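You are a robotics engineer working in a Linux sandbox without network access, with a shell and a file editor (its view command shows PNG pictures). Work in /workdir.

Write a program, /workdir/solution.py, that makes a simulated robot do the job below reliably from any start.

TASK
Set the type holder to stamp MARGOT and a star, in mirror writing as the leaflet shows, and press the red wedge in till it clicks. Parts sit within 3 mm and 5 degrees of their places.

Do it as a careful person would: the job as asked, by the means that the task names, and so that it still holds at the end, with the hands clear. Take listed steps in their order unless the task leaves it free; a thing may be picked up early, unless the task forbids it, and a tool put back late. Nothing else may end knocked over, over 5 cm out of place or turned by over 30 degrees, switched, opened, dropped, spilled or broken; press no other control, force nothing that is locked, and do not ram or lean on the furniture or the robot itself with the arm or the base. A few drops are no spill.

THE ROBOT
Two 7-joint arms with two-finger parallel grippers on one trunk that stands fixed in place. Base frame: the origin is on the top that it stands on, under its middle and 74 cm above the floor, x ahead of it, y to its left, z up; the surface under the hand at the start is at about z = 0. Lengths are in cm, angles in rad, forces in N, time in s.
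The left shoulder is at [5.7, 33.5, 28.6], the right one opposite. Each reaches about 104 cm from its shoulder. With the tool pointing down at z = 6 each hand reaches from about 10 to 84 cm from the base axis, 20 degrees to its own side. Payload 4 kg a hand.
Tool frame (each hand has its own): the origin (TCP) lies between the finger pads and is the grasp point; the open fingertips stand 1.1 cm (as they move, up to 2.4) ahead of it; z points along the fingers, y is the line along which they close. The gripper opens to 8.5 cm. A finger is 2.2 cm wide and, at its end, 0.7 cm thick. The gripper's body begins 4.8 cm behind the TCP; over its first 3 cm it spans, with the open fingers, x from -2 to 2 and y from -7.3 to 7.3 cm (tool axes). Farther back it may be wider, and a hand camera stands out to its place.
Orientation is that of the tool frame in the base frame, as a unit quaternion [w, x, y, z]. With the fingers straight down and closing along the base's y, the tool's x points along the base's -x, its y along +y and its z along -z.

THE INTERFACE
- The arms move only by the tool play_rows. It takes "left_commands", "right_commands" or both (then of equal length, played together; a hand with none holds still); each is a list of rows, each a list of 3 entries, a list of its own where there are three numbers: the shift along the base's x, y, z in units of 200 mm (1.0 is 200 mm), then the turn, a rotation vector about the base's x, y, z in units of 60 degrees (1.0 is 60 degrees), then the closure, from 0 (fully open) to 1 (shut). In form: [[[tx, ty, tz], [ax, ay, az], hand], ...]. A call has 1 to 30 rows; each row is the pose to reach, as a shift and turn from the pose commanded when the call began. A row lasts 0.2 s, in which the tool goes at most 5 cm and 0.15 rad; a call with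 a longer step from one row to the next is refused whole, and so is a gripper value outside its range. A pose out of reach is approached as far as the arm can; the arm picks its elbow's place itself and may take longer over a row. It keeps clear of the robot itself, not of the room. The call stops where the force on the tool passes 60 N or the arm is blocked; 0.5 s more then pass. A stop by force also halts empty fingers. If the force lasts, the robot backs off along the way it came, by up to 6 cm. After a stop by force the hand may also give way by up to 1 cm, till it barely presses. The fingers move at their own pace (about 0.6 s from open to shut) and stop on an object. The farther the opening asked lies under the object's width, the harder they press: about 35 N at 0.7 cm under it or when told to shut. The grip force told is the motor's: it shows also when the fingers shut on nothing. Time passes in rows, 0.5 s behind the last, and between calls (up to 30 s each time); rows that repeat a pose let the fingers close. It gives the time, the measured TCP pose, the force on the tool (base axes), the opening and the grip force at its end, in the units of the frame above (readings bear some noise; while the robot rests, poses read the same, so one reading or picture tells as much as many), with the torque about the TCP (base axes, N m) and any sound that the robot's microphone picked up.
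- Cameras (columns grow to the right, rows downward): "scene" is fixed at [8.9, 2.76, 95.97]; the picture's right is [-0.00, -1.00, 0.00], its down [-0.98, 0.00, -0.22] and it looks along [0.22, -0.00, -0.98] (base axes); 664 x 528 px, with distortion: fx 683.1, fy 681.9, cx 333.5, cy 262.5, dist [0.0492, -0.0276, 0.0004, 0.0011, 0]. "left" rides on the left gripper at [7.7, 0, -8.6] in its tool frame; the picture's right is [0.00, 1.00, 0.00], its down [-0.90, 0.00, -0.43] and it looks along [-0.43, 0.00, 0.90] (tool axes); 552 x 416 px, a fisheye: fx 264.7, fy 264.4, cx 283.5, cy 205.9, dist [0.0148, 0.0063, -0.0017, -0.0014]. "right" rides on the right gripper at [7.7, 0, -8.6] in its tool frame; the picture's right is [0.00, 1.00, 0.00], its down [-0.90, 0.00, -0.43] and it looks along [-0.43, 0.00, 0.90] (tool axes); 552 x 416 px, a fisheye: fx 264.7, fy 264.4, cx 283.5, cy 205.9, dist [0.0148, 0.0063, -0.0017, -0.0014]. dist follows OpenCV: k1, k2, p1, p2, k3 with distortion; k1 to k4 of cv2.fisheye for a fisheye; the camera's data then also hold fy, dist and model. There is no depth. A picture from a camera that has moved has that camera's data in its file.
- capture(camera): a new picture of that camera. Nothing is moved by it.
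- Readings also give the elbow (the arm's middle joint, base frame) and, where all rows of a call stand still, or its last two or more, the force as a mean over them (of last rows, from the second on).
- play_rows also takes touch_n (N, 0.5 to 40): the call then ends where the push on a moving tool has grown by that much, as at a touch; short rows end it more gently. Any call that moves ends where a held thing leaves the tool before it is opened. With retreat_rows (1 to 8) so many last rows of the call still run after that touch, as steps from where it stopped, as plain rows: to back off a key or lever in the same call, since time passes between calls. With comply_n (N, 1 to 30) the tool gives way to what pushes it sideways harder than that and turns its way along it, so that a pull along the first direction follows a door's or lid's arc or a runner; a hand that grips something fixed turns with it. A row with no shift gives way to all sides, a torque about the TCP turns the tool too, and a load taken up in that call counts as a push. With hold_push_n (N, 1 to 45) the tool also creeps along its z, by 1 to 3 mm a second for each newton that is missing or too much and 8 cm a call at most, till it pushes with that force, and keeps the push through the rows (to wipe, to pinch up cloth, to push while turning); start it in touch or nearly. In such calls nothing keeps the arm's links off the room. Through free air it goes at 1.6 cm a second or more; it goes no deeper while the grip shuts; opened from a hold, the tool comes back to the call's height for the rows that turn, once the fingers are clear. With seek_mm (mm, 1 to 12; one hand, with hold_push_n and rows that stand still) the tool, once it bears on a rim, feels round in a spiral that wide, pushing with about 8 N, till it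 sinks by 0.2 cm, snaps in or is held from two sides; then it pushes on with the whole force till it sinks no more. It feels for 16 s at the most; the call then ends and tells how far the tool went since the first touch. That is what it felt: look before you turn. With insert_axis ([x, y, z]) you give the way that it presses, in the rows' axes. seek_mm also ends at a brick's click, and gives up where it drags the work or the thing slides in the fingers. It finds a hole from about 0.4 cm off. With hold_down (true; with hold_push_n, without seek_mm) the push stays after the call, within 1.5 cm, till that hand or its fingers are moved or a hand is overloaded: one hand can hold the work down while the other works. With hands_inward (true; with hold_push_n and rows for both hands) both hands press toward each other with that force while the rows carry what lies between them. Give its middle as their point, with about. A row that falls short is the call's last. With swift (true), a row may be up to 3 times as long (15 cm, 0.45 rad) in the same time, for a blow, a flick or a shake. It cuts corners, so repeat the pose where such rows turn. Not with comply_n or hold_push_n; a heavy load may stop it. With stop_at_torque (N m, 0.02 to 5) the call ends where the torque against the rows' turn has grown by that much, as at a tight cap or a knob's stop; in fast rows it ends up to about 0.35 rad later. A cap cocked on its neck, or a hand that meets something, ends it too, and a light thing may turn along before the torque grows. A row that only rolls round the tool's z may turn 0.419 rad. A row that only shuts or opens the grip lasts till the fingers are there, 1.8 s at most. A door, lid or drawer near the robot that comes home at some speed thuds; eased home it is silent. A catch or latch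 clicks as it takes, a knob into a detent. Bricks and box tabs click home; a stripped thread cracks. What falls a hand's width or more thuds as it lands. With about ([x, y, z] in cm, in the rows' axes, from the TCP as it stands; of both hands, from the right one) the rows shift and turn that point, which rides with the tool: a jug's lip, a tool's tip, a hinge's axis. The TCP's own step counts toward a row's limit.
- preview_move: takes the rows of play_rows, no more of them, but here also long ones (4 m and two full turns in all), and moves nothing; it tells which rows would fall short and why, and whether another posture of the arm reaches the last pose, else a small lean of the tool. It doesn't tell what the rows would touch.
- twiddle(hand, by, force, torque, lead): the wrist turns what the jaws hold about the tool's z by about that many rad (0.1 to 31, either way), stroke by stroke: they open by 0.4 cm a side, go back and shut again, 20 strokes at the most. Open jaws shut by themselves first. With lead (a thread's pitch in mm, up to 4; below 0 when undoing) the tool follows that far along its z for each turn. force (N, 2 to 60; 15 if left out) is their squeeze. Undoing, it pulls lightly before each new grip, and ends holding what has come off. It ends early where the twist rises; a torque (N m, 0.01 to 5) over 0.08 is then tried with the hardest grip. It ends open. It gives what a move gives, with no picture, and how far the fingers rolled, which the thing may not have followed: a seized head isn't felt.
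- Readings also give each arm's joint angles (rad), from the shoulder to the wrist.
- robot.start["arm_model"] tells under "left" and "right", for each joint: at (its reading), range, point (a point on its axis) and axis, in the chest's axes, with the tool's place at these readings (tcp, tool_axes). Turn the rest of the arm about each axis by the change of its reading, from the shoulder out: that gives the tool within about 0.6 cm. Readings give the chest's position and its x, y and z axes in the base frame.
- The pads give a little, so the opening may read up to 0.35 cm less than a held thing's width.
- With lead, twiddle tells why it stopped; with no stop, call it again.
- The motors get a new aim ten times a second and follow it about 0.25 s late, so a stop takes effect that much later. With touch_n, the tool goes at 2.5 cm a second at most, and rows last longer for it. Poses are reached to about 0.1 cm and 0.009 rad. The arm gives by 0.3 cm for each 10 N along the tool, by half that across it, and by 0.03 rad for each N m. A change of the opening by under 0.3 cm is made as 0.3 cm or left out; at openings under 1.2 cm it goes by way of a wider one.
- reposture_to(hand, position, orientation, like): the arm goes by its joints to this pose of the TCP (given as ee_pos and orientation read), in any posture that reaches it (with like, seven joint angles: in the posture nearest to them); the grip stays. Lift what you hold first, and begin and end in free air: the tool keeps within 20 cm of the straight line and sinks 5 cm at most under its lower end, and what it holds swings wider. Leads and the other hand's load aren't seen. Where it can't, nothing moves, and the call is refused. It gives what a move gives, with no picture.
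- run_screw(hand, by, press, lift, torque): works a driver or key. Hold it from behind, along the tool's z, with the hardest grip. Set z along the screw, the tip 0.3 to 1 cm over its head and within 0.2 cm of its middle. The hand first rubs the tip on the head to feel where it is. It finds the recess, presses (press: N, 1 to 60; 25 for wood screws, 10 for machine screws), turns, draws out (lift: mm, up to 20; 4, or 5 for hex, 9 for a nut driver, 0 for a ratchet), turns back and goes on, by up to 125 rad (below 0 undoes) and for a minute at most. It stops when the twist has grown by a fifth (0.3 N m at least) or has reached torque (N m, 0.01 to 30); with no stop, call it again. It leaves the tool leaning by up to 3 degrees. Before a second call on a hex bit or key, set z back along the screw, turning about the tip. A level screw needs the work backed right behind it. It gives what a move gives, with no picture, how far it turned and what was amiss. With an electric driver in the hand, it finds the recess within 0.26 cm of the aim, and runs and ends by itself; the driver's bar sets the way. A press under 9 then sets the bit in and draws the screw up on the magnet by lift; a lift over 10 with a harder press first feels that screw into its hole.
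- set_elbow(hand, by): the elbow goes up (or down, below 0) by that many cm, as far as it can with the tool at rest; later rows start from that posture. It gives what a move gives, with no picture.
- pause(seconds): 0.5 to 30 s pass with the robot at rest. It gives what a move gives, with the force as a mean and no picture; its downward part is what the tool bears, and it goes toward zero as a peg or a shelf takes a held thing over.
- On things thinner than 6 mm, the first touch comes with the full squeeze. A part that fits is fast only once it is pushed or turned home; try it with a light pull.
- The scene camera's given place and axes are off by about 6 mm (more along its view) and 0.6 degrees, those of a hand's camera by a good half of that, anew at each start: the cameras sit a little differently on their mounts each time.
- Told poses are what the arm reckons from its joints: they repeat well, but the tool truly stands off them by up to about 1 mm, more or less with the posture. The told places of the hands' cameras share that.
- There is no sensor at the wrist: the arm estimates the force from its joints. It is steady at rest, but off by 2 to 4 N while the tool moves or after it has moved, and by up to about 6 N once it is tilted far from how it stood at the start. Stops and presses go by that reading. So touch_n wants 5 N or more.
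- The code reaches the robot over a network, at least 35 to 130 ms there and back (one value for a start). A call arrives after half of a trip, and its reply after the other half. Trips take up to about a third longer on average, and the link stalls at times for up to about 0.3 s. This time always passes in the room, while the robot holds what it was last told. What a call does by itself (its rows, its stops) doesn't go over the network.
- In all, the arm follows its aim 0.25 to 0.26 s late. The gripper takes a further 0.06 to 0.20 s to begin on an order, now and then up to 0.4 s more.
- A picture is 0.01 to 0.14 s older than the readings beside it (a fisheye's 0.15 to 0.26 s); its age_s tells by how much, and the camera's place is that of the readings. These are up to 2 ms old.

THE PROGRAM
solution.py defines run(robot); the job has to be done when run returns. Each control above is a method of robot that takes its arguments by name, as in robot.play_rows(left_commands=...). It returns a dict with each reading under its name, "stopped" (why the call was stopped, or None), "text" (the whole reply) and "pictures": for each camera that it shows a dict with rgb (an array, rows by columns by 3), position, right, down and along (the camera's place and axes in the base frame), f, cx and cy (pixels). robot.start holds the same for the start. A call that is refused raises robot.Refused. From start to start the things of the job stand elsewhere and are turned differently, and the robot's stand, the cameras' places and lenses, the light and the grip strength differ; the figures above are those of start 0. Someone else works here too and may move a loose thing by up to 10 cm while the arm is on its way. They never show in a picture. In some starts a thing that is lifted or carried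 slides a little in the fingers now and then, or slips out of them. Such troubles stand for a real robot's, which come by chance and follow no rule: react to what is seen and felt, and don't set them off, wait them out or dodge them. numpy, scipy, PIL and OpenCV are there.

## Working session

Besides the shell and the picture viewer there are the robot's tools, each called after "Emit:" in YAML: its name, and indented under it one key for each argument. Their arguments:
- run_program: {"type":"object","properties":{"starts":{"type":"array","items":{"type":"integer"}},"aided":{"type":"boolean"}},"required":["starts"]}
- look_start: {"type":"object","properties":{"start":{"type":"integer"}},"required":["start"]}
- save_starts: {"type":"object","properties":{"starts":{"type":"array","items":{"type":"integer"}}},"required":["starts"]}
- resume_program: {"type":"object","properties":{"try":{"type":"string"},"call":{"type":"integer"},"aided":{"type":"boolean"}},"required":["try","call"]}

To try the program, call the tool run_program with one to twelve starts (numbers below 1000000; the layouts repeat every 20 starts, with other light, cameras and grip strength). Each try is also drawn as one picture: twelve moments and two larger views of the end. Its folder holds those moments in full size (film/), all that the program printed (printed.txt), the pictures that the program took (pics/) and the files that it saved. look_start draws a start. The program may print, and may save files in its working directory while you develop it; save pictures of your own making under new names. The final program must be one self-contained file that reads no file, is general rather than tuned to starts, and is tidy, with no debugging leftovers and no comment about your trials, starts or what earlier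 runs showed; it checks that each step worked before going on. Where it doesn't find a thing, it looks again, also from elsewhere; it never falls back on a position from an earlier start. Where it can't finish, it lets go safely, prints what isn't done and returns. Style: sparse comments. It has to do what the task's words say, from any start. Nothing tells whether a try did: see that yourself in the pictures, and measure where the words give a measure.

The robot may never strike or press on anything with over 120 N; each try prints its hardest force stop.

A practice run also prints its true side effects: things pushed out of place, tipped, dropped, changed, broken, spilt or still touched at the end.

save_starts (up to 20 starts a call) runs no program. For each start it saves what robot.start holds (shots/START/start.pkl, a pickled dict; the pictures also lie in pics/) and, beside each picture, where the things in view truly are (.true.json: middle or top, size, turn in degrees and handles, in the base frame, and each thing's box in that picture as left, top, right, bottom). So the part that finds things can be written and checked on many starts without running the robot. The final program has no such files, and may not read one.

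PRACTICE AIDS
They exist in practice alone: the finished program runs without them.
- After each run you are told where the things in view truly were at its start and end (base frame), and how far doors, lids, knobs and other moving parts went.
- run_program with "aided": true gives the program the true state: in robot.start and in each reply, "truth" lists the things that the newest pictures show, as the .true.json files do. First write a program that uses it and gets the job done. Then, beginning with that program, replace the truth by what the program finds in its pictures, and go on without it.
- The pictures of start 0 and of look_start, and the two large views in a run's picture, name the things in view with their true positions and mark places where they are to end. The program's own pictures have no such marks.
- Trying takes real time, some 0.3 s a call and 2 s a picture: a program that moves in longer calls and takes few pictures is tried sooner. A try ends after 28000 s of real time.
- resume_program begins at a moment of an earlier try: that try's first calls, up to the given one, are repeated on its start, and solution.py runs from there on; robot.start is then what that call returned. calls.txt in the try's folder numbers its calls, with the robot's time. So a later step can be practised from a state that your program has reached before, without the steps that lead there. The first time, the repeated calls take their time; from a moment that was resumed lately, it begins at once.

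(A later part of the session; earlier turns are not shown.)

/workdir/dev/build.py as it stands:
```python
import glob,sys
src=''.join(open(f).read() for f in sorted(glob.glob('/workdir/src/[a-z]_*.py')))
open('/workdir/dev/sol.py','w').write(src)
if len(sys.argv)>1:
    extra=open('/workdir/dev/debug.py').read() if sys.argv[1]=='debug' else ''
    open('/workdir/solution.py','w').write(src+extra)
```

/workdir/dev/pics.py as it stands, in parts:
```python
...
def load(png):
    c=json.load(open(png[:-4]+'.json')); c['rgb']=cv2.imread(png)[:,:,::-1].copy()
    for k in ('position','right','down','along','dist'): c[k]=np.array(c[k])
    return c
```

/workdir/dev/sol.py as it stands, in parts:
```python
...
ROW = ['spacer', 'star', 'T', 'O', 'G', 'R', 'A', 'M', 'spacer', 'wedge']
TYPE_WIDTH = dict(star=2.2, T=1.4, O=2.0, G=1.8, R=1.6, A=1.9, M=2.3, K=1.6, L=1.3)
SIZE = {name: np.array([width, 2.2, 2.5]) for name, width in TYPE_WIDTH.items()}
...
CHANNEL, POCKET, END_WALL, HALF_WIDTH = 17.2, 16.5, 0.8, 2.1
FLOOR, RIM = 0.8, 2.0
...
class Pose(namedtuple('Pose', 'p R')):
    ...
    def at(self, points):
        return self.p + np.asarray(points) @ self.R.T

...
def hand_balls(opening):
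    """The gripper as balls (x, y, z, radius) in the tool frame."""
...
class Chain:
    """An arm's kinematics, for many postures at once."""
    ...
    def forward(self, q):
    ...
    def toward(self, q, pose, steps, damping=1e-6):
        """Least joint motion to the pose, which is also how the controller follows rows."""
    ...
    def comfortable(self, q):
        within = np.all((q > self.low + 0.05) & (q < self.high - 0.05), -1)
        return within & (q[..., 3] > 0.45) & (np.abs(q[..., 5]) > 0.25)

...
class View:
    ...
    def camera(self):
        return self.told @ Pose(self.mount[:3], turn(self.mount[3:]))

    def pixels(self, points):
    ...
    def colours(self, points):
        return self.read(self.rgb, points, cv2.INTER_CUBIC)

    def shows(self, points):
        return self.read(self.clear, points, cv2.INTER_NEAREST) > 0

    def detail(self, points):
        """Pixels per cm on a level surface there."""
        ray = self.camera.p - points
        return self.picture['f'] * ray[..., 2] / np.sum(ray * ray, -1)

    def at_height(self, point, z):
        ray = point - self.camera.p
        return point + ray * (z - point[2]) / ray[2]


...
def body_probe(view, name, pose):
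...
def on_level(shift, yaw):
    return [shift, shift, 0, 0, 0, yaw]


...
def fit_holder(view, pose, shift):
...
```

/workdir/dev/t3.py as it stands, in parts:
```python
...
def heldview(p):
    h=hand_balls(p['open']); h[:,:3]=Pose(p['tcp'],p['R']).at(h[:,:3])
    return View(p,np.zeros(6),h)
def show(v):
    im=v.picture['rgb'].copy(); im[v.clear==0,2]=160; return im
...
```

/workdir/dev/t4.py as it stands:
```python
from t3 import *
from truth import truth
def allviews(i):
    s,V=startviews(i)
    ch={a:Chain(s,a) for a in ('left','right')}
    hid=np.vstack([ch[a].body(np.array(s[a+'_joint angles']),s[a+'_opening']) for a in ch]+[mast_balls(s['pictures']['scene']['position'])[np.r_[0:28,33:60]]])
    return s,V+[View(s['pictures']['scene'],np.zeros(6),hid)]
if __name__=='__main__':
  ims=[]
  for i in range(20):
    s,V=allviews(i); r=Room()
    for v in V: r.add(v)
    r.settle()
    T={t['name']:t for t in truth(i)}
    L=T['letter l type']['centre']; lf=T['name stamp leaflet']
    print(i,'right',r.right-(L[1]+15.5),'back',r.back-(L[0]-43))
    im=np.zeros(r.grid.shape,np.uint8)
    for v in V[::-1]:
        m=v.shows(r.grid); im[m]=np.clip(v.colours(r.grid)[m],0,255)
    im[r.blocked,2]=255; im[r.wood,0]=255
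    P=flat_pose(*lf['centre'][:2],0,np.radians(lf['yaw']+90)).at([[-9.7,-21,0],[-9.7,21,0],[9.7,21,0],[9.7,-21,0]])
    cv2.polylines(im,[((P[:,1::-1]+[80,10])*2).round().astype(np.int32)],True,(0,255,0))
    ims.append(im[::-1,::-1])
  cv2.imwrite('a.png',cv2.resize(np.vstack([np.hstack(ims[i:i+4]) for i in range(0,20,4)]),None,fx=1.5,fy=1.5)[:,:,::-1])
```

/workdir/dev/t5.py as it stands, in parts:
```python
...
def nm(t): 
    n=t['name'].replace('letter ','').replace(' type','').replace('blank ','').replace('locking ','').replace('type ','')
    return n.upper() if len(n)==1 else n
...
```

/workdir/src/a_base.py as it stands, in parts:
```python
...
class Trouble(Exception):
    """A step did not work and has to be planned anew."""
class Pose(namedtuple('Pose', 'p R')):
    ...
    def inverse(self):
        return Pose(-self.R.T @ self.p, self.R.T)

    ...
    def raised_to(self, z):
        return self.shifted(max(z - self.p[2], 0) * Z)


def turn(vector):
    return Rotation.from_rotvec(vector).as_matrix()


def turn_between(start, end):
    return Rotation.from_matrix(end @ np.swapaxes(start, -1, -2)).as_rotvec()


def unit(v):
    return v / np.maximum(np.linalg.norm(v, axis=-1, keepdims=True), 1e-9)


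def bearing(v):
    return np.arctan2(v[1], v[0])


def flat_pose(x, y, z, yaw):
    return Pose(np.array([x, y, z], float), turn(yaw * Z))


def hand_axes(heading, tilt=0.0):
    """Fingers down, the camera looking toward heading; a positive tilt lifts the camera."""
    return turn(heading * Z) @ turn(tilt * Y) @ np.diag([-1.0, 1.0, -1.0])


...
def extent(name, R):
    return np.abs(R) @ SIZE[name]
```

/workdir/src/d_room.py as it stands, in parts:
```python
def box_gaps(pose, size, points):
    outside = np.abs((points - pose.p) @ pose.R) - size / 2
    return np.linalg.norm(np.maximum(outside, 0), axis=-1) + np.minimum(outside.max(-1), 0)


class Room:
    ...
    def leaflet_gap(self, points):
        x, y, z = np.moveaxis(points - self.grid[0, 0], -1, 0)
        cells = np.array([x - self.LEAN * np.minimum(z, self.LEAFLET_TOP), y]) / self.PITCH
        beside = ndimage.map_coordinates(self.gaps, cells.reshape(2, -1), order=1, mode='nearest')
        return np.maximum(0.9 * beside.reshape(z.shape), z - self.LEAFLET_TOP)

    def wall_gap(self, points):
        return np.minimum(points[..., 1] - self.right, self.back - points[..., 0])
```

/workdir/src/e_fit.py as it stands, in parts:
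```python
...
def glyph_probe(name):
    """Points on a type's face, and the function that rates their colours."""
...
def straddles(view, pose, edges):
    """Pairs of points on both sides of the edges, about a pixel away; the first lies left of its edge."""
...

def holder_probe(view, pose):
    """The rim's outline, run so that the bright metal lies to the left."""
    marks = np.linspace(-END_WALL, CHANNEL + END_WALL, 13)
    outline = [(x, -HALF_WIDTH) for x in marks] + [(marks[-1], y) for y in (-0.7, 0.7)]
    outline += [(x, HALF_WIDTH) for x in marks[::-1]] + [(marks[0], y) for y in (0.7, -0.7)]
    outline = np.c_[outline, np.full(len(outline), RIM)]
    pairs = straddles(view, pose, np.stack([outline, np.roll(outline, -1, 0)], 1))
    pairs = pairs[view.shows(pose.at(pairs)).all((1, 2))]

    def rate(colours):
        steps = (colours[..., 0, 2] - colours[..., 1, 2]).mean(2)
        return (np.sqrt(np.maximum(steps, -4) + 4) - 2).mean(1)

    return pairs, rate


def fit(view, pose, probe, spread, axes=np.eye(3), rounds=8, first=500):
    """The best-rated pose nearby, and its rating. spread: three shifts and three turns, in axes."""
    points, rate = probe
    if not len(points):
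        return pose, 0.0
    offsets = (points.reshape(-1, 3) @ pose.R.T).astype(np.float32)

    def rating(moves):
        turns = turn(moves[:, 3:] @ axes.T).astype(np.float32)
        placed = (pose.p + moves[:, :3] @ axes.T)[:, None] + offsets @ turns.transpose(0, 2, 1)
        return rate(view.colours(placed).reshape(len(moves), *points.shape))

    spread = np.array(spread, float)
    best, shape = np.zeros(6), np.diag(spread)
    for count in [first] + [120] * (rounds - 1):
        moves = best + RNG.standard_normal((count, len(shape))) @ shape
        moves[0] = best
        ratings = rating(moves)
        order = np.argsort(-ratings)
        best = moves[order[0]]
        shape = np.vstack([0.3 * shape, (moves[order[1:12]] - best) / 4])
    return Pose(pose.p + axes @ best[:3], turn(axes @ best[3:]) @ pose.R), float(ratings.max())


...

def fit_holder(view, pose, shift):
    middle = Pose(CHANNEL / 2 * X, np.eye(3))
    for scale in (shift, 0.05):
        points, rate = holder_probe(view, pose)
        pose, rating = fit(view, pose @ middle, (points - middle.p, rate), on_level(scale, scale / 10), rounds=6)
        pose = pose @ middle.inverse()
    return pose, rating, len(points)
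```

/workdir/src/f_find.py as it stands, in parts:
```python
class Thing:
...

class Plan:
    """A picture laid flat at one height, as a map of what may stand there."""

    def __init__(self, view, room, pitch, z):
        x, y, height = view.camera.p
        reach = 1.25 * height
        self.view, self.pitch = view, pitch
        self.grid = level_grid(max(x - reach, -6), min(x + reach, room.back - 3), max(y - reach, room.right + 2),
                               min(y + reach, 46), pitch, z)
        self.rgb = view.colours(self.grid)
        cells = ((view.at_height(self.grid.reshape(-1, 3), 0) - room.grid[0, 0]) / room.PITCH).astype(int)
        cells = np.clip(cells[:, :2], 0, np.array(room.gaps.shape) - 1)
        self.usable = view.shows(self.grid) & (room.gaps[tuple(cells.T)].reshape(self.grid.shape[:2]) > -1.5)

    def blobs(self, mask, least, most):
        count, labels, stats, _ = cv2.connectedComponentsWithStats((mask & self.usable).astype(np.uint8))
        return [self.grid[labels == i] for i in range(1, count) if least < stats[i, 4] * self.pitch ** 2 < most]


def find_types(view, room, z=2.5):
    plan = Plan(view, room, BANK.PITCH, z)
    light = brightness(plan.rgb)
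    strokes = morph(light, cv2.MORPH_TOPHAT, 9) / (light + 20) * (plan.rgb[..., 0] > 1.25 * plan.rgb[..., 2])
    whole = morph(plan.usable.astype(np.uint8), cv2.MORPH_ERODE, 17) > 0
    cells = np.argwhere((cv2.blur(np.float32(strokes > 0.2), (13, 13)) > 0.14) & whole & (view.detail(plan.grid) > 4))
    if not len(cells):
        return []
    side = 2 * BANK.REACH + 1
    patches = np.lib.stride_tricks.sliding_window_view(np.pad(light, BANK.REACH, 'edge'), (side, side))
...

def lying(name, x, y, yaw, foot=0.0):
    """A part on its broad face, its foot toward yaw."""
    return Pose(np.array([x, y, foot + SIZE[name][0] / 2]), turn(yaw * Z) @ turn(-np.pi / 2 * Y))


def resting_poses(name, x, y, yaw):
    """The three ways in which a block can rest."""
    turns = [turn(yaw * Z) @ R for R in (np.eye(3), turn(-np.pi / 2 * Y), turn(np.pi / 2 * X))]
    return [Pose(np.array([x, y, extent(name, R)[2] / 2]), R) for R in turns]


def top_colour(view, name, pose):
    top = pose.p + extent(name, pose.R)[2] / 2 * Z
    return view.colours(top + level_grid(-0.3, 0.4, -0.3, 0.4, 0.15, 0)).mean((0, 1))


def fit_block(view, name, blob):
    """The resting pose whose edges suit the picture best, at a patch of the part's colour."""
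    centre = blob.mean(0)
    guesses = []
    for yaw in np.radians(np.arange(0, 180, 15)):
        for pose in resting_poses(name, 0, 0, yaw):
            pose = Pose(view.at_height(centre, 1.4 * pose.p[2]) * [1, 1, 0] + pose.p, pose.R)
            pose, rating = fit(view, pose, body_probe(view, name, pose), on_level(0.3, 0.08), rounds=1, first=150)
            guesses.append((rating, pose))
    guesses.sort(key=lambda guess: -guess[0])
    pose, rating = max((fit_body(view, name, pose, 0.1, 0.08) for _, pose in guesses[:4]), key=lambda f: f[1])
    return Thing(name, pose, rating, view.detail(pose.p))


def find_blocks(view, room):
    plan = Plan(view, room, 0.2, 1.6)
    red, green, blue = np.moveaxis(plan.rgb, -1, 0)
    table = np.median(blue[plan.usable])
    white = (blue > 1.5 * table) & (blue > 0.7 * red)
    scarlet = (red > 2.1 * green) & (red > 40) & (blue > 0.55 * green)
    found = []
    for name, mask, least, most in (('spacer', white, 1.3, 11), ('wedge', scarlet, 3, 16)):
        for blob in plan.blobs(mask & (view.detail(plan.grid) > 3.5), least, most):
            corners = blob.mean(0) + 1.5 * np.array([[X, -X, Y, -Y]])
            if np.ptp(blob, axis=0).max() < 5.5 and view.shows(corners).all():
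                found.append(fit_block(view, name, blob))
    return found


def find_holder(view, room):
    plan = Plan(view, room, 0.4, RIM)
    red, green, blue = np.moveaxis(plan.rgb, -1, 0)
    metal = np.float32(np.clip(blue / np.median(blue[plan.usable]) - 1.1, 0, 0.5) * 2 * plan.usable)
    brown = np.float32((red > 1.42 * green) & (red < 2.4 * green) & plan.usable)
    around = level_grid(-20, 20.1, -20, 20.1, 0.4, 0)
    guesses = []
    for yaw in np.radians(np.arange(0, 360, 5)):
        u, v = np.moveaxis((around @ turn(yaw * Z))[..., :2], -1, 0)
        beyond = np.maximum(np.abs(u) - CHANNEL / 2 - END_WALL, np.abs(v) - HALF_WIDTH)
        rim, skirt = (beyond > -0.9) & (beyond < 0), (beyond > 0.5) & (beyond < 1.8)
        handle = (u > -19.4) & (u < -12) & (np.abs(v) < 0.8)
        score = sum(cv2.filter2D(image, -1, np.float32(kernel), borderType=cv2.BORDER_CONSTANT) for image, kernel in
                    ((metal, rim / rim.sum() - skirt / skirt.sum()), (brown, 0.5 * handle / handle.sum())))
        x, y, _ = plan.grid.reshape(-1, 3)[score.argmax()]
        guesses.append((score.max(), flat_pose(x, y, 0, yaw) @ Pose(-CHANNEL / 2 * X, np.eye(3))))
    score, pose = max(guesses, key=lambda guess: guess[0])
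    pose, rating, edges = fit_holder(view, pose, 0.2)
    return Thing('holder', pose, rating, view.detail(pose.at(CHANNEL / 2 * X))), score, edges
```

```bash
cd /workdir/src && python3 - <<'EOF'
s=open('d_room.py').read()
s+='''
    def in_sight(self, eye, points):
        """Whether no leaflet covers these points, seen from eye."""
        shown = self.leaflet_gap(points) > -0.5
        for z in (5, 10, 15, 20, 26):
            if z < eye[2]:
                share = (z - points[..., 2:]) / (eye[2] - points[..., 2:])
                shown &= self.leaflet_gap(points + share * (eye - points)) > 0
        return shown
'''
open('d_room.py','w').write(s)
s=open('f_find.py').read()
old=s[s.index("        cells = ((view.at_height(self.grid"):s.index("    def blobs")]
s=s.replace(old,"""        in_sight = room.in_sight(view.camera.p, self.grid[::4, ::4]).repeat(4, 0).repeat(4, 1)
        self.usable = view.shows(self.grid) & in_sight[:len(self.grid), :self.grid.shape[1]]

""")
s=s.replace("class Plan:","class Map:").replace("plan = Plan(","flat = Map(").replace("plan.","flat.")
s=s.replace("""    \"\"\"A picture laid flat at one height, as a map of what may stand there.\"\"\"""","""    \"\"\"A picture laid flat at one height.\"\"\"""")
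s=s.replace("def resting_poses(name, x, y, yaw):","def resting_poses(name, yaw):").replace("resting_poses(name, 0, 0, yaw)","resting_poses(name, yaw)")
s=s.replace("""    \"\"\"The three ways in which a block can rest.\"\"\"
    turns = [turn(yaw * Z) @ R for R in (np.eye(3), turn(-np.pi / 2 * Y), turn(np.pi / 2 * X))]
    return [Pose(np.array([x, y, extent(name, R)[2] / 2]), R) for R in turns]""","""    \"\"\"The ways in which a block can rest that look different.\"\"\"
    turns = [np.eye(3), turn(-np.pi / 2 * Y)] + [turn(np.pi / 2 * X)] * (name != 'spacer')
    return [Pose(extent(name, R)[2] / 2 * Z, turn(yaw * Z) @ R) for R in turns]""")
old=s[s.index("def lying("):s.index("def resting_poses")]
s=s.replace(old,"")
s=s.replace("""                found.append(fit_block(view, name, blob))
    return found
""","""                found.append(fit_block(view, name, blob))
    return [thing for thing in found if is_block(view, thing.name, thing.pose, thing.rating)]
""")
s=s.replace("def fit_block(","""def is_block(view, name, pose, rating):
    red, green, blue = top_colour(view, name, pose)
    return (rating > 4.8 and blue > 0.76 * red) if name == 'spacer' else (rating > 3.2 and red > 1.6 * green)


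def fit_block(""")
old=s[s.index("    score, pose = max(guesses"):]
s=s.replace(old,"""    pose, rating, edges = fit_holder(view, max(guesses, key=lambda guess: guess[0])[1], 0.2)
    handle = pose.at([[(x, 0, 1.3) for x in np.arange(-10, -3.5, 0.5)]])
    red, green, _ = view.colours(handle)[0].T
    if rating > 4 and edges >= 12 and np.mean((red > 1.38 * green) & view.shows(handle)) > 0.35:
        return Thing('holder', pose, rating, edges * view.detail(pose.at(CHANNEL / 2 * X)))
    return None


def square_up(view, name, pose):
    \"\"\"The star's and the O's glyphs don't tell how their bodies are turned; the bodies' edges do.\"\"\"
    if name not in ('star', 'O'):
        return pose
    middle = Pose(STAR_MIDDLE * (name == 'star'), np.eye(3))
    turns = np.arange(5) * 0.4 * np.pi if name == 'star' else np.radians(np.arange(0, 180, 4))
    rated = []
    for angle in turns:
        guess = pose @ middle @ flat_pose(0, 0, 0, angle) @ middle.inverse()
        rated.append(fit(view, guess, body_probe(view, name, guess), on_level(0.004, 0.015), rounds=1, first=20))
    return max(rated, key=lambda f: f[1])[0]
""")
open('f_find.py','w').write(s)
EOF
cat > g_move.py <<'EOF'


def glide(start, goal, step=4.5, long_way=False, via=None):
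    """Rows from start to goal; the roll about the tool's z may go the long way round."""
    swing = np.cross(start.R[:, 2], goal.R[:, 2])
    swing = unit(swing) * np.arctan2(np.linalg.norm(swing), start.R[:, 2] @ goal.R[:, 2])
    roll = bearing((turn(swing) @ start.R).T @ goal.R[:, 0])
    roll -= long_way * np.copysign(2 * np.pi, roll)
    via = (start.p + goal.p) / 2 if via is None else via
    length = 2 * max(np.linalg.norm(via - start.p), np.linalg.norm(goal.p - via))
    count = int(np.ceil(max(length / step, np.hypot(np.linalg.norm(swing), roll) / 0.14, 1)))
    return [Pose((1 - s) ** 2 * start.p + 2 * s * (1 - s) * via + s * s * goal.p,
                 turn(s * swing) @ start.R @ turn(s * roll * Z)) for s in np.arange(1, count + 1) / count]


def through(poses, step=4.5):
    return [row for a, b in zip(poses, poses[1:]) for row in glide(a, b, step)]


class Arm:
    def __init__(self, robot, side):
        self.robot, self.side = robot, side
        self.chain = Chain(robot.start, side)
        self.mount = np.zeros(6)
        self.outward = np.sign(self.chain.points[1, 1])
        self.closure, self.load, self.parked, self.calibrated, self.heard = 0.0, None, False, False, []
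        self.read(robot.start)
        self.aim = self.pose

    def read(self, reply):
        w, x, y, z = reply[self.side + '_orientation']
        self.pose = Pose(np.array(reply[self.side + '_ee_pos']), Rotation.from_quat([x, y, z, w]).as_matrix())
        self.q = np.array(reply[self.side + '_joint angles'])
        self.opening = reply[self.side + '_opening']
        self.push = reply[self.side + '_ft_force'][2]
        if reply.get('heard'):
            self.heard.append(str(reply['heard']))

    @property
    def heading(self):
        return bearing(np.cross(self.pose.R[:, 1], Z))

    def body(self):
        return self.chain.body(self.q, self.opening)

    def play(self, poses, give=0.8, **options):
        """Runs the rows; returns why they ended early, or None."""
        for first in range(0, len(poses), 30):
            some = poses[first:first + 30]
            rows = [[((pose.p - self.aim.p) / 20).tolist(), (turn_between(self.aim.R, pose.R) * 3 / np.pi).tolist(),
                     self.closure] for pose in some]
            reply = self.robot.play_rows(**{self.side + '_commands': rows}, **options)
            self.read(reply)
            self.aim = some[-1]
            short = 'out of reach' in reply['text'] or np.linalg.norm(self.pose.p - self.aim.p) > give
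            if reply['stopped'] or short:
                self.aim = self.pose
                return reply['stopped'] or 'a row fell short'
        return None

    def move(self, goal, step=4.5, rest=0, give=0.8):
        stop = self.play(glide(self.aim, goal, step) + [goal] * rest, give)
        if stop:
            raise Trouble(stop)

    def feel(self, goal, step, force=7):
        """Moves toward goal until it touches something; returns whether it did."""
        stop = self.play(glide(self.aim, goal, step), touch_n=force)
        if stop and 'force' not in stop:
            raise Trouble(stop)
        return bool(stop)

    def repose(self, q):
        p, R, _, _ = self.chain.forward(q[None])
        x, y, z, w = Rotation.from_matrix(R[0]).as_quat().tolist()
        try:
            reply = self.robot.reposture_to(hand=self.side, position=p[0].tolist(), orientation=[w, x, y, z],
                                            like=q.tolist())
        except self.robot.Refused as refusal:
            return str(refusal)
        self.read(reply)
        self.aim = self.pose
        return reply['stopped'] or (None if np.abs(self.q - q).max() < 0.15 else 'another posture was taken')

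    def set_jaws(self, opening):
        self.closure = float(np.clip(1 - opening / 8.55, 0, 1))

    def jaws(self, opening, give=0.8):
        self.set_jaws(opening)
        self.play([self.aim], give)


# A pose to arrive at and those to follow from there, with the jaws' opening and the boxes to miss on them.
Visit = namedtuple('Visit', 'poses opening boxes')


class Planner:
    """Finds ways on which an arm keeps off the room, the rest of the robot and the things on the table."""
    HUB = np.array([30.0, 0, 0])

    def __init__(self, room, mast):
        self.room, self.mast = room, mast

    def gaps(self, arm, q, opening, boxes, other, load=None):
        hand = hand_balls(opening)
        if load is not None:
            hand = np.vstack([hand, [*load, 1.7]])
        centres, radii = arm.chain.balls(q, hand)
        links = len(Chain.LINKS)
        gaps = np.minimum(self.room.wall_gap(centres) - 1.2, self.room.leaflet_gap(centres) - 0.6)
        gaps = np.minimum(gaps, centres[..., 2] - np.where(np.arange(len(radii)) < links, 6, 0.1))
        for balls, margin, first in ((self.mast, 0.6, 0), (other, 2.0, 0), (arm.chain.column, 0.3, 2)):
            square = (centres ** 2).sum(-1)[..., None] - 2 * centres @ balls[:, :3].T + (balls[:, :3] ** 2).sum(-1)
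            nearest = (np.sqrt(np.abs(square)) - balls[:, 3]).min(-1) - margin
            gaps[:, first:] = np.minimum(gaps, nearest)[:, first:]
        upper_arm = np.linalg.norm(centres[:, links:, None] - centres[:, None, :4], axis=-1).min(-1) - 6.5
        gaps[:, links:] = np.minimum(gaps[:, links:], upper_arm)
        low = centres[..., 2] - radii < 7
        for pose, size in boxes:
            gaps[low] = np.minimum(gaps[low], box_gaps(pose, size, centres[low]))
        return gaps - radii

    def follow(self, arm, q, rows, scene, excuse=0.0):
        """Where postures q end after the rows, and whether they get there unharmed."""
        track, fine = [q], np.ones(len(q), bool)
        for pose in rows:
            q, error = arm.chain.toward(q, pose, 3)
            fine &= (error < 2e-3) & (np.abs(q - track[-1]).max(1) < 0.4)
            fine &= arm.chain.comfortable(q) | ~arm.chain.comfortable(track[0]) & (len(track) < 4)
            if not fine.any():
                return q, fine
            track.append(q)
        track = np.stack(track, 1)[fine]
        track = np.concatenate([track, (track[:, 1:] + track[:, :-1]) / 2], 1)
        clear = self.gaps(arm, track.reshape(-1, 7), *scene) >= excuse
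        fine[fine] = clear.reshape(len(track), -1).all(1)
        return q, fine

    def serves(self, arm, q, visit, other):
        return self.follow(arm, q, through(visit.poses, 1.5), (visit.opening, visit.boxes, other))[1]

    def postures(self, arm, visit, other, near):
        """Postures from which the visit works, the nearest first."""
        if np.linalg.norm(visit.poses[0].at(-31 * Z) - arm.chain.points[1]) > 73:
            return np.zeros((0, 7))
        q = arm.chain.postures(visit.poses[0], near)
        if len(q):
            q = q[self.gaps(arm, q, visit.opening, visit.boxes, other).min(1) >= 0]
        if len(q):
            q = q[self.serves(arm, q, visit, other)]
        return q[np.argsort(effort(q, near))]

    def route(self, arm, visit, boxes, other):
        """Legs to the visit: lists of rows, or postures to take by the joints."""
        scene = (max(visit.opening, arm.opening), boxes, other, arm.load)
        excuse = np.minimum(self.gaps(arm, arm.q[None], *scene) - 0.1, 0)
        start, goal = arm.aim, visit.poses[0]
        ways = []
        for height, long_way, hub in product((0, 13, 22, 34), (False, True), (False, True)):
            a, b = start.raised_to(height), goal.raised_to(height)
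            across = glide(a, b, long_way=long_way, via=self.HUB + (a.p + b.p) / 2 * Z if hub else None)
            ways.append(corner(start, a) + across + corner(b, goal))
        for rows in sorted(ways, key=len):
            q, fine = self.follow(arm, arm.q[None], rows, scene, excuse)
            if fine[0] and self.serves(arm, q, visit, other)[0]:
                return [rows]
        for height in (15, 26, 36):
            legs = self.route_by_joints(arm, visit, height, scene, excuse)
            if legs:
                return legs
        raise Trouble('there is no free way')

    def route_by_joints(self, arm, visit, height, scene, excuse):
        goal, other = visit.poses[0], scene[2]
        up, down = corner(arm.aim, arm.aim.raised_to(height)), corner(goal.raised_to(height), goal)
        start, fine = self.follow(arm, arm.q[None], up, scene, excuse)
        if not fine[0]:
            start, up = arm.q[None], []
        ends = self.postures(arm, Visit([goal.raised_to(height)] + visit.poses, *visit[1:]), other, start[0])
        if not len(ends):
            return None
        room_left = np.minimum(self.gaps(arm, ends, *scene)[:, :len(Chain.LINKS)].min(1), 4)
        ends = ends[np.argsort(effort(ends, start[0]) - 0.15 * room_left)][:8]
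        for end in ends:
            if self.swings(arm, start[0], end, scene, excuse):
                return [up, end, down]
        stops = []
        for _ in range(10):
            place = RNG.uniform([20, -20, 20], [42, 20, 45]) + 12 * arm.outward * Y
            stops += list(arm.chain.postures(Pose(place, hand_axes(RNG.uniform(0, 2 * np.pi))), start[0])[::6])
        pairs = sorted(product(stops, ends[:4]), key=lambda pair: effort(pair[0], start[0]) + effort(*pair))
        for stop, end in pairs[:150]:
            if self.swings(arm, stop, end, scene, 0) and self.swings(arm, start[0], stop, scene, excuse):
                return [up, stop, end, down]
        return None

    def swings(self, arm, start, end, scene, excuse):
        """Whether the straight way in joint angles is free, and one that reposture_to will take."""
        q = np.linspace(start, end, int(np.abs(end - start).max() / 0.05) + 2)
        p = arm.chain.forward(q)[0]
        if np.linalg.norm(p - np.linspace(p[0], p[-1], len(p)), axis=1).max() > 16 or \
                p[:, 2].min() < min(p[0, 2], p[-1, 2]) - 3.5:
            return False
        return bool(np.all(self.gaps(arm, q, *scene) >= excuse))


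def corner(start, end):
    return [start] + glide(start, end) + [end] if np.linalg.norm(end.p - start.p) > 0.01 else []


def effort(q, start):
    change = np.abs(q - start)
    return change.max(-1) + 0.2 * change.sum(-1)
EOF
grep -rn "out of reach" /workdir/runs/*/printed.txt | head -5; cat /workdir/runs/009_start2/calls.txt | head -20; grep -rn -i "heard" /workdir/runs/*/printed.txt | head -5
```

```text
/workdir/runs/008_start0/printed.txt:22:right hand out of reach, approached as far as the arm can: row 1
1 1.3 s play_rows
2 4.3 s play_rows
3 6.0 s play_rows
4 6.1 s capture
5 7.3 s play_rows
6 8.9 s play_rows
7 10.2 s play_rows
8 10.2 s capture
9 12.8 s play_rows
10 14.1 s play_rows
11 14.2 s capture
12 16.6 s play_rows
13 18.0 s play_rows
14 18.0 s capture
15 19.8 s play_rows
16 21.2 s play_rows
17 21.3 s capture
18 25.9 s play_rows
19 26.0 s capture
20 27.1 s play_rows
/workdir/runs/011_start2/printed.txt:8:heard: snap
/workdir/runs/012_start2/printed.txt:1:3.4 [35.01 -7.28  4.45] [-4.   6.5 21.2] 2.81 {'heard': 'snap'}
/workdir/runs/012_start2/printed.txt:16:4.8 [35.04 -7.29  4.77] [1.1 2.2 0.4] 2.81 {'heard': 'pop'}
```

```bash
cd /workdir/src && python3 - <<'EOF'
s=open('e_fit.py').read()
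old=s[s.index("def holder_probe"):s.index("def fit(view")]
s=s.replace(old,'''def holder_edges(view, pose):
    """The pieces of the rim's outline that show, run so that the metal lies to the left, and which are ends."""
    marks = np.linspace(-END_WALL, CHANNEL + END_WALL, 13)
    outline = [(x, -HALF_WIDTH) for x in marks] + [(marks[-1], y) for y in (-0.7, 0.7)]
    outline += [(x, HALF_WIDTH) for x in marks[::-1]] + [(marks[0], y) for y in (0.7, -0.7)]
    outline = np.c_[outline, np.full(len(outline), RIM)]
    following = np.roll(outline, -1, 0)
    pairs = straddles(view, pose, np.stack([outline, following], 1))
    shown = view.shows(pose.at(pairs)).all((1, 2))
    return pairs[shown], (outline[:, 0] == following[:, 0])[shown]


def rate_rim(colours):
    steps = (colours[..., 0, 2] - colours[..., 1, 2]).mean(2)
    return (np.sqrt(np.maximum(steps, -4) + 4) - 2).mean(1)


''')
old=s[s.index("def fit_holder"):]
s=s.replace(old,'''def fit_holder(view, pose, shift):
    """The holder's pose, how well its sides or its ends match (the worse), and how many edges show."""
    for scale in (shift, 0.05):
        pairs, ends = holder_edges(view, pose)
        if ends.sum() < 2 or (~ends).sum() < 2:
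            return pose, 0.0, 0
        middle = Pose(pairs[~ends, ..., 0].mean() * X, np.eye(3))
        pose, sides = fit(view, pose @ middle, (pairs[~ends] - middle.p, rate_rim), [0, scale, 0, 0, 0, scale / 10],
                          pose.R, rounds=6, first=300)
        pose, end = fit(view, pose @ middle.inverse(), (pairs[ends], rate_rim), [scale, 0, 0, 0, 0, 0], pose.R,
                        rounds=2, first=100)
    return pose, min(sides, 1.5 * end), len(pairs)
''')
open('e_fit.py','w').write(s)
s=open('f_find.py').read()
s=s.replace("reach = 1.25 * height","reach = height + 14")
open('f_find.py','w').write(s)
EOF
cd ../dev; python3 build.py; cat > t10.py <<'EOF'
from t5 import *
P=pickle.load(open('../runs/009_start2/pics.pkl','rb'))
def tpose(t,n): return flat_pose(*t['centre'],np.radians(t['yaw']))
for k,p in enumerate(P):
    v=heldview(p); hand=Pose(p['tcp'],p['R'])
    out=f"{k} {p['name']} z{p['tcp'][2]:.1f} "
    if p['open']<2.6 and p['open']>2:
        n=ROW[k//5]; w,_,h=SIZE[n]
        grip=Pose(np.array([1.2-w/2,0,3.75-h/2]),hand_axes(np.pi)); held=grip.inverse(); pose=hand@held
        for sp in ([.15,.15,.15,0,.03,0],[.04,.04,.06,0,.02,0]):
            pose,r=fit(v,pose,glyph_probe(n) if n in TYPE_WIDTH else body_probe(v,n,pose),sp,hand.R)
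        m=hand.inverse()@pose
        out+=f"{n} held r{r:.2f} d{(m.p-held.p).round(3)} pitch {np.degrees(turn_between(held.R,m.R))[1]:.1f} "
    T=[t for t in p['truth'] if nm(t)=='holder']
    if T and k%5>=2:
        t=T[0]; H=flat_pose(*t['centre'][:2],0,np.radians(t['yaw']))@Pose(np.array([-3.35,0,0]),np.eye(3))
        pose,r,ne=fit_holder(v,H,.25); d=H.inverse()@pose
        u=(H.inverse()@hand).p[0]
        out+=f"| holder r{r:.1f} n{ne} at slot {d.at([u,0,0])[:2].round(3)-[u,0]} yaw {np.degrees(bearing(pose.R[:,0])):.2f} {t['centre']} {t['yaw']}"
    print(out)
EOF
python3 t10.py
```

```text
0 pre blank spacer z9.0 
1 held blank spacer z7.0 spacer held r6.21 d[-0.044  0.349  0.057] pitch -0.1 
2 hover blank spacer z6.1 spacer held r5.86 d[-0.067  0.315  0.073] pitch -0.5 | holder r0.0 n0 at slot [-1.33226763e-15  0.00000000e+00] yaw -90.00 [35.0, 5.8, 1.0] -90.0
3 slid blank spacer z4.5 spacer held r5.32 d[ 0.184  0.319 -0.19 ] pitch 1.9 | holder r0.0 n0 at slot [-1.33226763e-15  0.00000000e+00] yaw -90.00 [35.0, 5.8, 1.0] -90.0
4 after blank spacer z8.5 | holder r8.5 n19 at slot [ 0.141 -0.433] yaw -89.65 [35.0, 5.8, 1.0] -90.0
5 pre star type z9.0 
6 held star type z7.0 star held r0.95 d[-0.679  0.365  1.233] pitch 1.1 
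7 hover star type z6.1 | holder r6.8 n18 at slot [0.16  0.256] yaw -89.72 [35.0, 5.8, 1.0] -90.0
8 slid star type z5.1 | holder r6.7 n18 at slot [0.188 0.253] yaw -89.78 [35.0, 5.8, 1.0] -90.0
9 after star type z8.9 | holder r7.5 n21 at slot [0.215 0.28 ] yaw -89.80 [35.0, 5.8, 1.0] -90.0
10 pre letter t type z9.0 
11 held letter t type z7.0 T held r0.95 d[-0.167  0.399  0.36 ] pitch 4.6 
12 hover letter t type z6.1 T held r0.95 d[-0.281  0.41   0.534] pitch 5.3 | holder r0.0 n0 at slot [-1.77635684e-15  0.00000000e+00] yaw -90.00 [35.0, 5.8, 1.0] -90.0
13 slid letter t type z4.5 T held r0.95 d[-0.317  0.42   0.505] pitch 1.9 | holder r0.0 n0 at slot [-1.77635684e-15  0.00000000e+00] yaw -90.00 [35.0, 5.8, 1.0] -90.0
14 after letter t type z8.5 | holder r7.9 n21 at slot [ 0.198 -0.466] yaw -89.60 [35.0, 5.8, 1.0] -90.0
15 pre letter o type z8.9 
16 held letter o type z7.0 O held r0.93 d[0.135 0.343 0.057] pitch 2.5 
17 hover letter o type z6.1 O held r0.93 d[0.141 0.392 0.091] pitch 2.8 | holder r7.7 n17 at slot [-0.031 -0.404] yaw -89.79 [35.0, 5.8, 1.0] -90.0
18 slid letter o type z4.5 O held r0.95 d[-0.019  0.389  0.199] pitch -0.1 | holder r0.0 n0 at slot [0. 0.] yaw -90.00 [35.0, 5.8, 1.0] -90.0
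19 after letter o type z8.5 | holder r7.2 n25 at slot [-0.023 -0.486] yaw -89.62 [35.0, 5.8, 1.0] -90.0
20 pre letter g type z9.0 
21 held letter g type z7.0 G held r0.91 d[0.082 0.367 0.112] pitch 3.9 
22 hover letter g type z6.1 G held r0.90 d[0.211 0.398 0.073] pitch 6.4 | holder r7.5 n15 at slot [-0.033 -0.393] yaw -89.83 [35.0, 5.8, 1.0] -90.0
23 slid letter g type z4.5 G held r0.95 d[-0.19   0.417  0.306] pitch -1.1 | holder r6.9 n14 at slot [-0.078 -0.377] yaw -89.88 [35.0, 5.8, 1.0] -90.0
24 after letter g type z8.5 | holder r7.7 n22 at slot [-0.091 -0.439] yaw -89.53 [35.0, 5.8, 1.0] -90.0
25 pre letter r type z9.0 
26 held letter r type z7.0 R held r0.92 d[-0.271  0.447  0.546] pitch 2.3 
27 hover letter r type z6.0 R held r0.91 d[-0.09   0.414  0.265] pitch 4.1 | holder r7.2 n12 at slot [-0.02  -0.388] yaw -89.95 [35.0, 5.8, 1.0] -90.0
28 slid letter r type z4.5 R held r0.96 d[-0.087  0.394  0.127] pitch 0.5 | holder r7.1 n12 at slot [-0.04  -0.367] yaw -89.85 [35.0, 5.8, 1.0] -90.0
29 after letter r type z8.5 | holder r7.7 n19 at slot [-0.032 -0.424] yaw -89.56 [35.0, 5.8, 1.0] -90.0
30 pre letter a type z9.0 
31 held letter a type z7.0 A held r0.92 d[0.089 0.426 0.184] pitch 5.0 
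32 hover letter a type z6.0 A held r0.90 d[-0.219  0.388  0.472] pitch 5.3 | holder r6.9 n10 at slot [-0.031 -0.39 ] yaw -89.94 [35.0, 5.8, 1.0] -90.0
33 slid letter a type z4.5 A held r0.95 d[-0.336  0.386  0.471] pitch -1.1 | holder r6.4 n10 at slot [-0.057 -0.365] yaw -89.98 [35.0, 5.8, 1.0] -90.0
34 after letter a type z8.4 | holder r7.6 n18 at slot [-0.008 -0.421] yaw -89.52 [35.0, 5.8, 1.0] -90.0
35 pre letter m type z8.9 
36 held letter m type z7.0 M held r0.95 d[-0.027  0.431  0.255] pitch 1.2 
37 hover letter m type z6.0 M held r0.95 d[-0.241  0.425  0.608] pitch 0.5 | holder r6.9 n8 at slot [-0.033 -0.389] yaw -90.05 [35.0, 5.8, 1.0] -90.0
38 slid letter m type z4.8 M held r0.96 d[-0.274  0.446  0.647] pitch -0.3 | holder r6.2 n8 at slot [-0.095 -0.387] yaw -90.10 [35.0, 5.8, 1.0] -90.0
39 after letter m type z8.5 | holder r7.2 n14 at slot [-0.029 -0.407] yaw -89.22 [35.0, 5.8, 1.0] -90.0
40 pre blank spacer z8.9 
41 held blank spacer z7.0 spacer held r3.89 d[ 0.078  0.329 -0.016] pitch 0.4 
42 hover blank spacer z6.0 spacer held r4.56 d[ 0.043  0.312 -0.05 ] pitch 0.0 | holder r7.1 n5 at slot [ 0.045 -0.377] yaw -90.43 [35.0, 5.8, 1.0] -90.0
43 slid blank spacer z4.5 spacer held r5.01 d[ 0.207  0.343 -0.239] pitch -0.0 | holder r5.3 n6 at slot [ 0.037 -0.381] yaw -89.70 [35.0, 5.8, 1.0] -90.0
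44 after blank spacer z8.5 | holder r8.1 n11 at slot [ 0.045 -0.468] yaw -89.52 [35.0, 5.8, 1.0] -90.0
```

```bash
cd /workdir/dev; cat > t11.py <<'EOF'
from t5 import *
P=pickle.load(open('../runs/009_start2/pics.pkl','rb'))
def crop(v,c,pts=None,n=50,f=6,gain=1.6):
    x,y=v.pixels(c[None])[0].round().astype(int)
    im=cv2.resize(np.pad(v.picture['rgb'],((n,n),(n,n),(0,0)))[y:y+2*n,x:x+2*n],None,fx=f,fy=f,interpolation=cv2.INTER_CUBIC)
    im=np.clip(im*gain,0,255).astype(np.uint8)
    if pts is not None:
        for u in v.pixels(pts.reshape(-1,3)): cv2.circle(im,tuple(((u-[x-n,y-n]+.5)*f).astype(int).tolist()),1,(0,255,0),-1)
    return im
if __name__=='__main__':
  T=[]
  for k in (1,2,41,42,16,36):
    p=P[k]; v=heldview(p); hand=Pose(p['tcp'],p['R'])
    n=ROW[k//5]; w,_,h=SIZE[n]
    grip=Pose(np.array([1.2-w/2,0,3.75-h/2]),hand_axes(np.pi)); held=grip.inverse(); pose=hand@held
    for sp in ([.15,.15,.15,0,.03,0],[.04,.04,.06,0,.02,0]):
        pose,r=fit(v,pose,glyph_probe(n) if n in TYPE_WIDTH else body_probe(v,n,pose),sp,hand.R)
    T.append(crop(v,pose.p,pose.at(body_probe(v,n,pose)[0].mean(2))))
  cv2.imwrite('a.png',np.vstack([np.hstack(T[:3]),np.hstack(T[3:])])[:,:,::-1])
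EOF
python3 t11.py
```

```text
(no output)
```

View /workdir/dev/a.png

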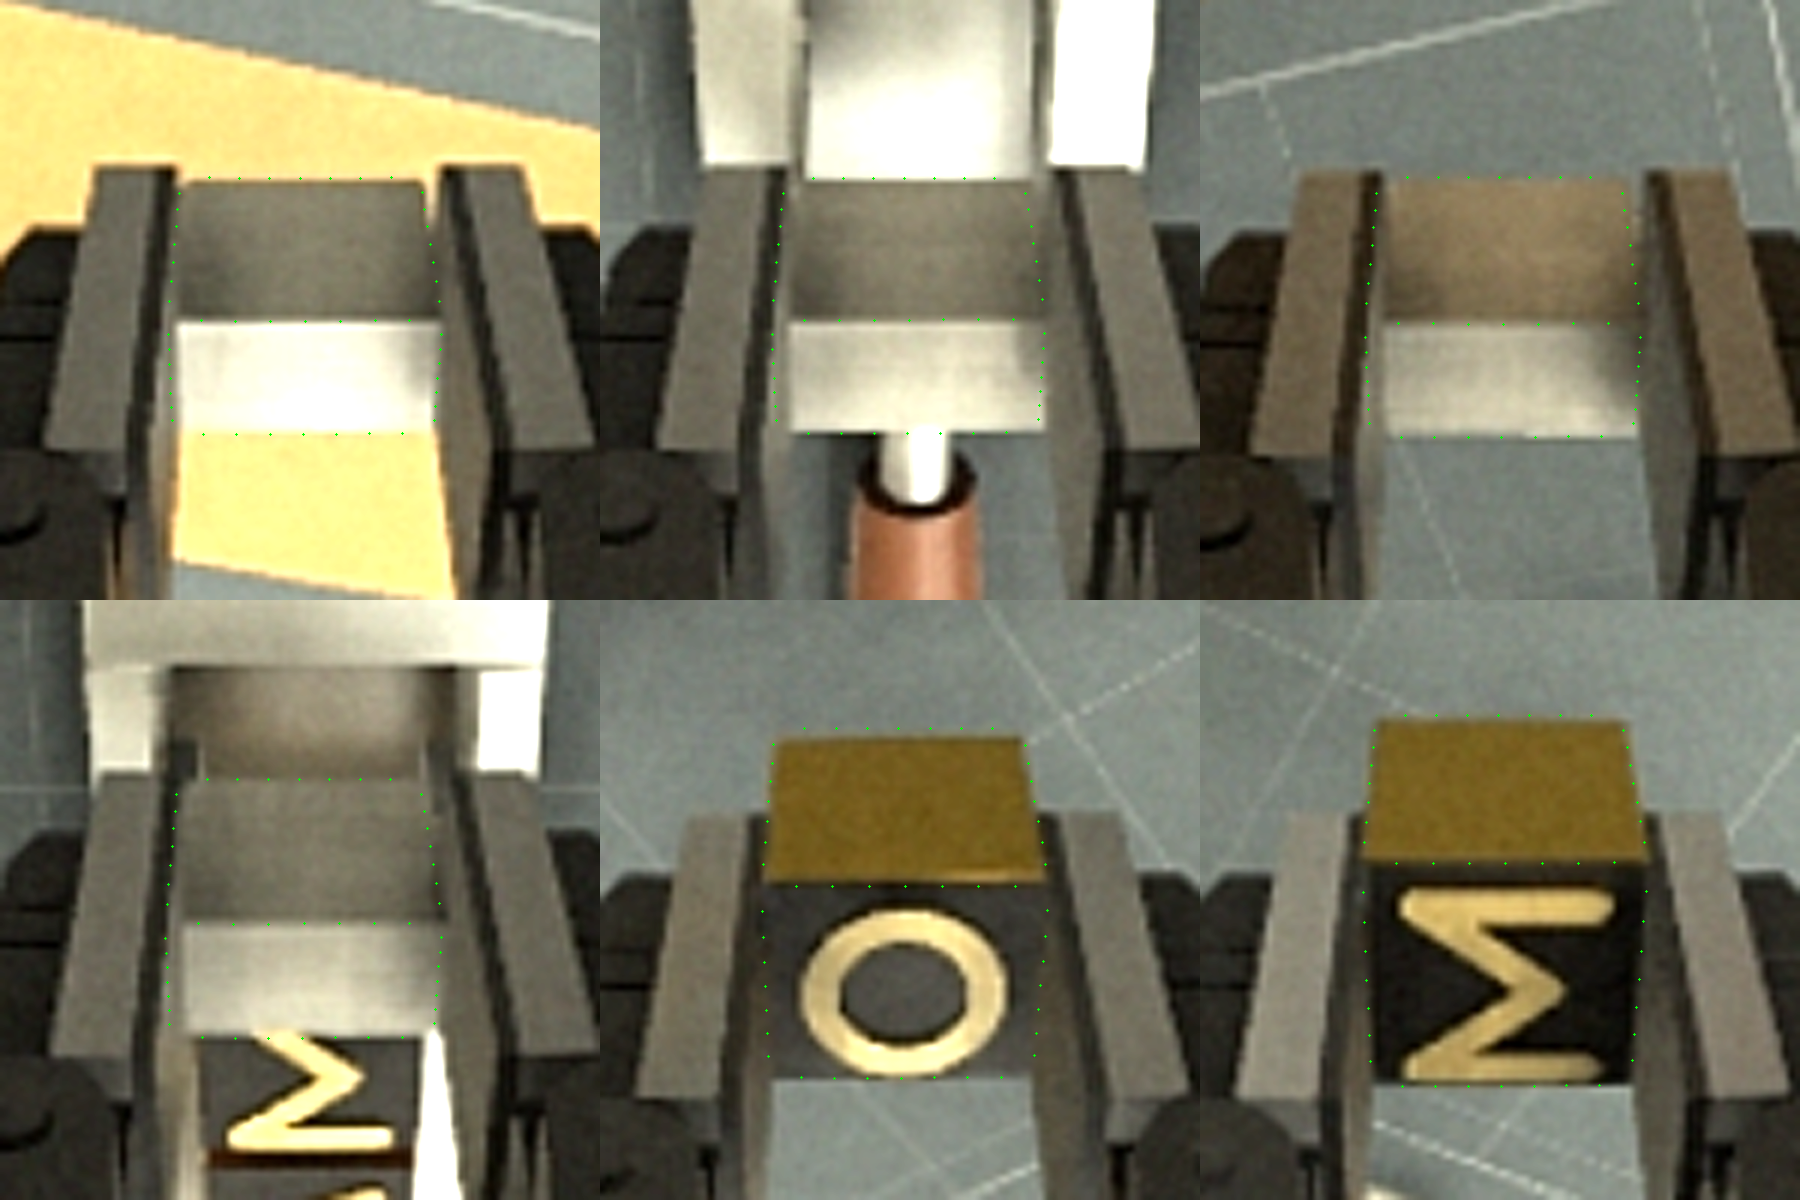

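```bash
cd /workdir/dev; cat > t12.py <<'EOF'
from t5 import *
P=pickle.load(open('../runs/009_start2/pics.pkl','rb'))
import matplotlib; matplotlib.use('Agg'); import matplotlib.pyplot as plt
ys=np.arange(-2.8,2.801,.01)
plt.figure(figsize=(16,9))
for k,p in enumerate(P):
    if not 2<p['open']<2.6: continue
    v=heldview(p); hand=Pose(p['tcp'],p['R'])
    g=np.array([[(1.1,y,z) for y in ys] for z in np.linspace(-1,2,16)])
    pr=v.colours(hand.at(g)).sum(-1).mean(0)
    if k%5==2: plt.plot(ys,np.log(pr))
    d=np.log(pr[8:]/pr[:-8]); yy=ys[4:-4]
    m=(yy>1.5)&(yy<1.9); a=yy[m][d[m].argmax()]; m=(yy<-.7)&(yy>-1.1); b=yy[m][d[m].argmin()]
    m=(yy>2.0)&(yy<2.5); a2=yy[m][d[m].argmin()]; m=(yy<-1.2)&(yy>-1.7); b2=yy[m][d[m].argmax()]
    print(k,p['name'],round((a+b)/2,3),round((a-b)/2,3),round((a2+b2)/2,3),round((a2-b2)/2,3))
plt.grid(); plt.savefig('a.png')
EOF
python3 t12.py
```

```text
Traceback (most recent call last):
  File "/workdir/dev/t12.py", line 3, in <module>
    import matplotlib; matplotlib.use('Agg'); import matplotlib.pyplot as plt
    ^^^^^^^^^^^^^^^^^
ModuleNotFoundError: No module named 'matplotlib'
```

```bash
cd /workdir/dev; sed -i '/matplotlib/d;/plt.figure/d;/plt.grid/d' t12.py; sed -i 's/    if k%5==2: plt.plot(ys,np.log(pr))/    if k%5==2: cv2.polylines(IM,[np.c_[(ys+2.8)*300,900-(np.log(pr)-3.5)*280].astype(np.int32)],False,tuple(RNG.integers(60,255,3).tolist()))/; s/^ys=/IM=np.zeros((900,1680,3),np.uint8); ys=/' t12.py; echo "cv2.imwrite('a.png',IM)" >> t12.py; python3 t12.py
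```

```text
1 held blank spacer 0.37 1.19 0.355 1.715
2 hover blank spacer 0.4 1.19 0.4 1.71
3 slid blank spacer 0.385 1.185 0.485 1.815
6 held star type 0.295 1.225 0.3 1.76
11 held letter t type 0.385 1.195 0.385 1.715
12 hover letter t type 0.4 1.2 0.39 1.73
13 slid letter t type 0.41 1.2 0.505 1.825
16 held letter o type 0.33 1.21 0.33 1.73
17 hover letter o type 0.385 1.205 0.38 1.74
18 slid letter o type 0.375 1.205 0.37 1.72
21 held letter g type 0.36 1.2 0.355 1.725
22 hover letter g type 0.385 1.205 0.385 1.735
23 slid letter g type 0.4 1.2 0.5 1.82
26 held letter r type 0.455 1.205 0.45 1.73
27 hover letter r type 0.4 1.2 0.395 1.725
28 slid letter r type 0.38 1.2 0.48 1.83
31 held letter a type 0.44 1.21 0.435 1.735
32 hover letter a type 0.395 1.205 0.39 1.73
33 slid letter a type 0.355 1.205 0.455 1.825
36 held letter m type 0.425 1.215 0.415 1.745
37 hover letter m type 0.4 1.2 0.4 1.73
38 slid letter m type 0.425 1.205 0.5 1.8
41 held blank spacer 0.415 1.195 0.415 1.715
42 hover blank spacer 0.39 1.19 0.385 1.725
43 slid blank spacer 0.41 1.19 0.515 1.825
```

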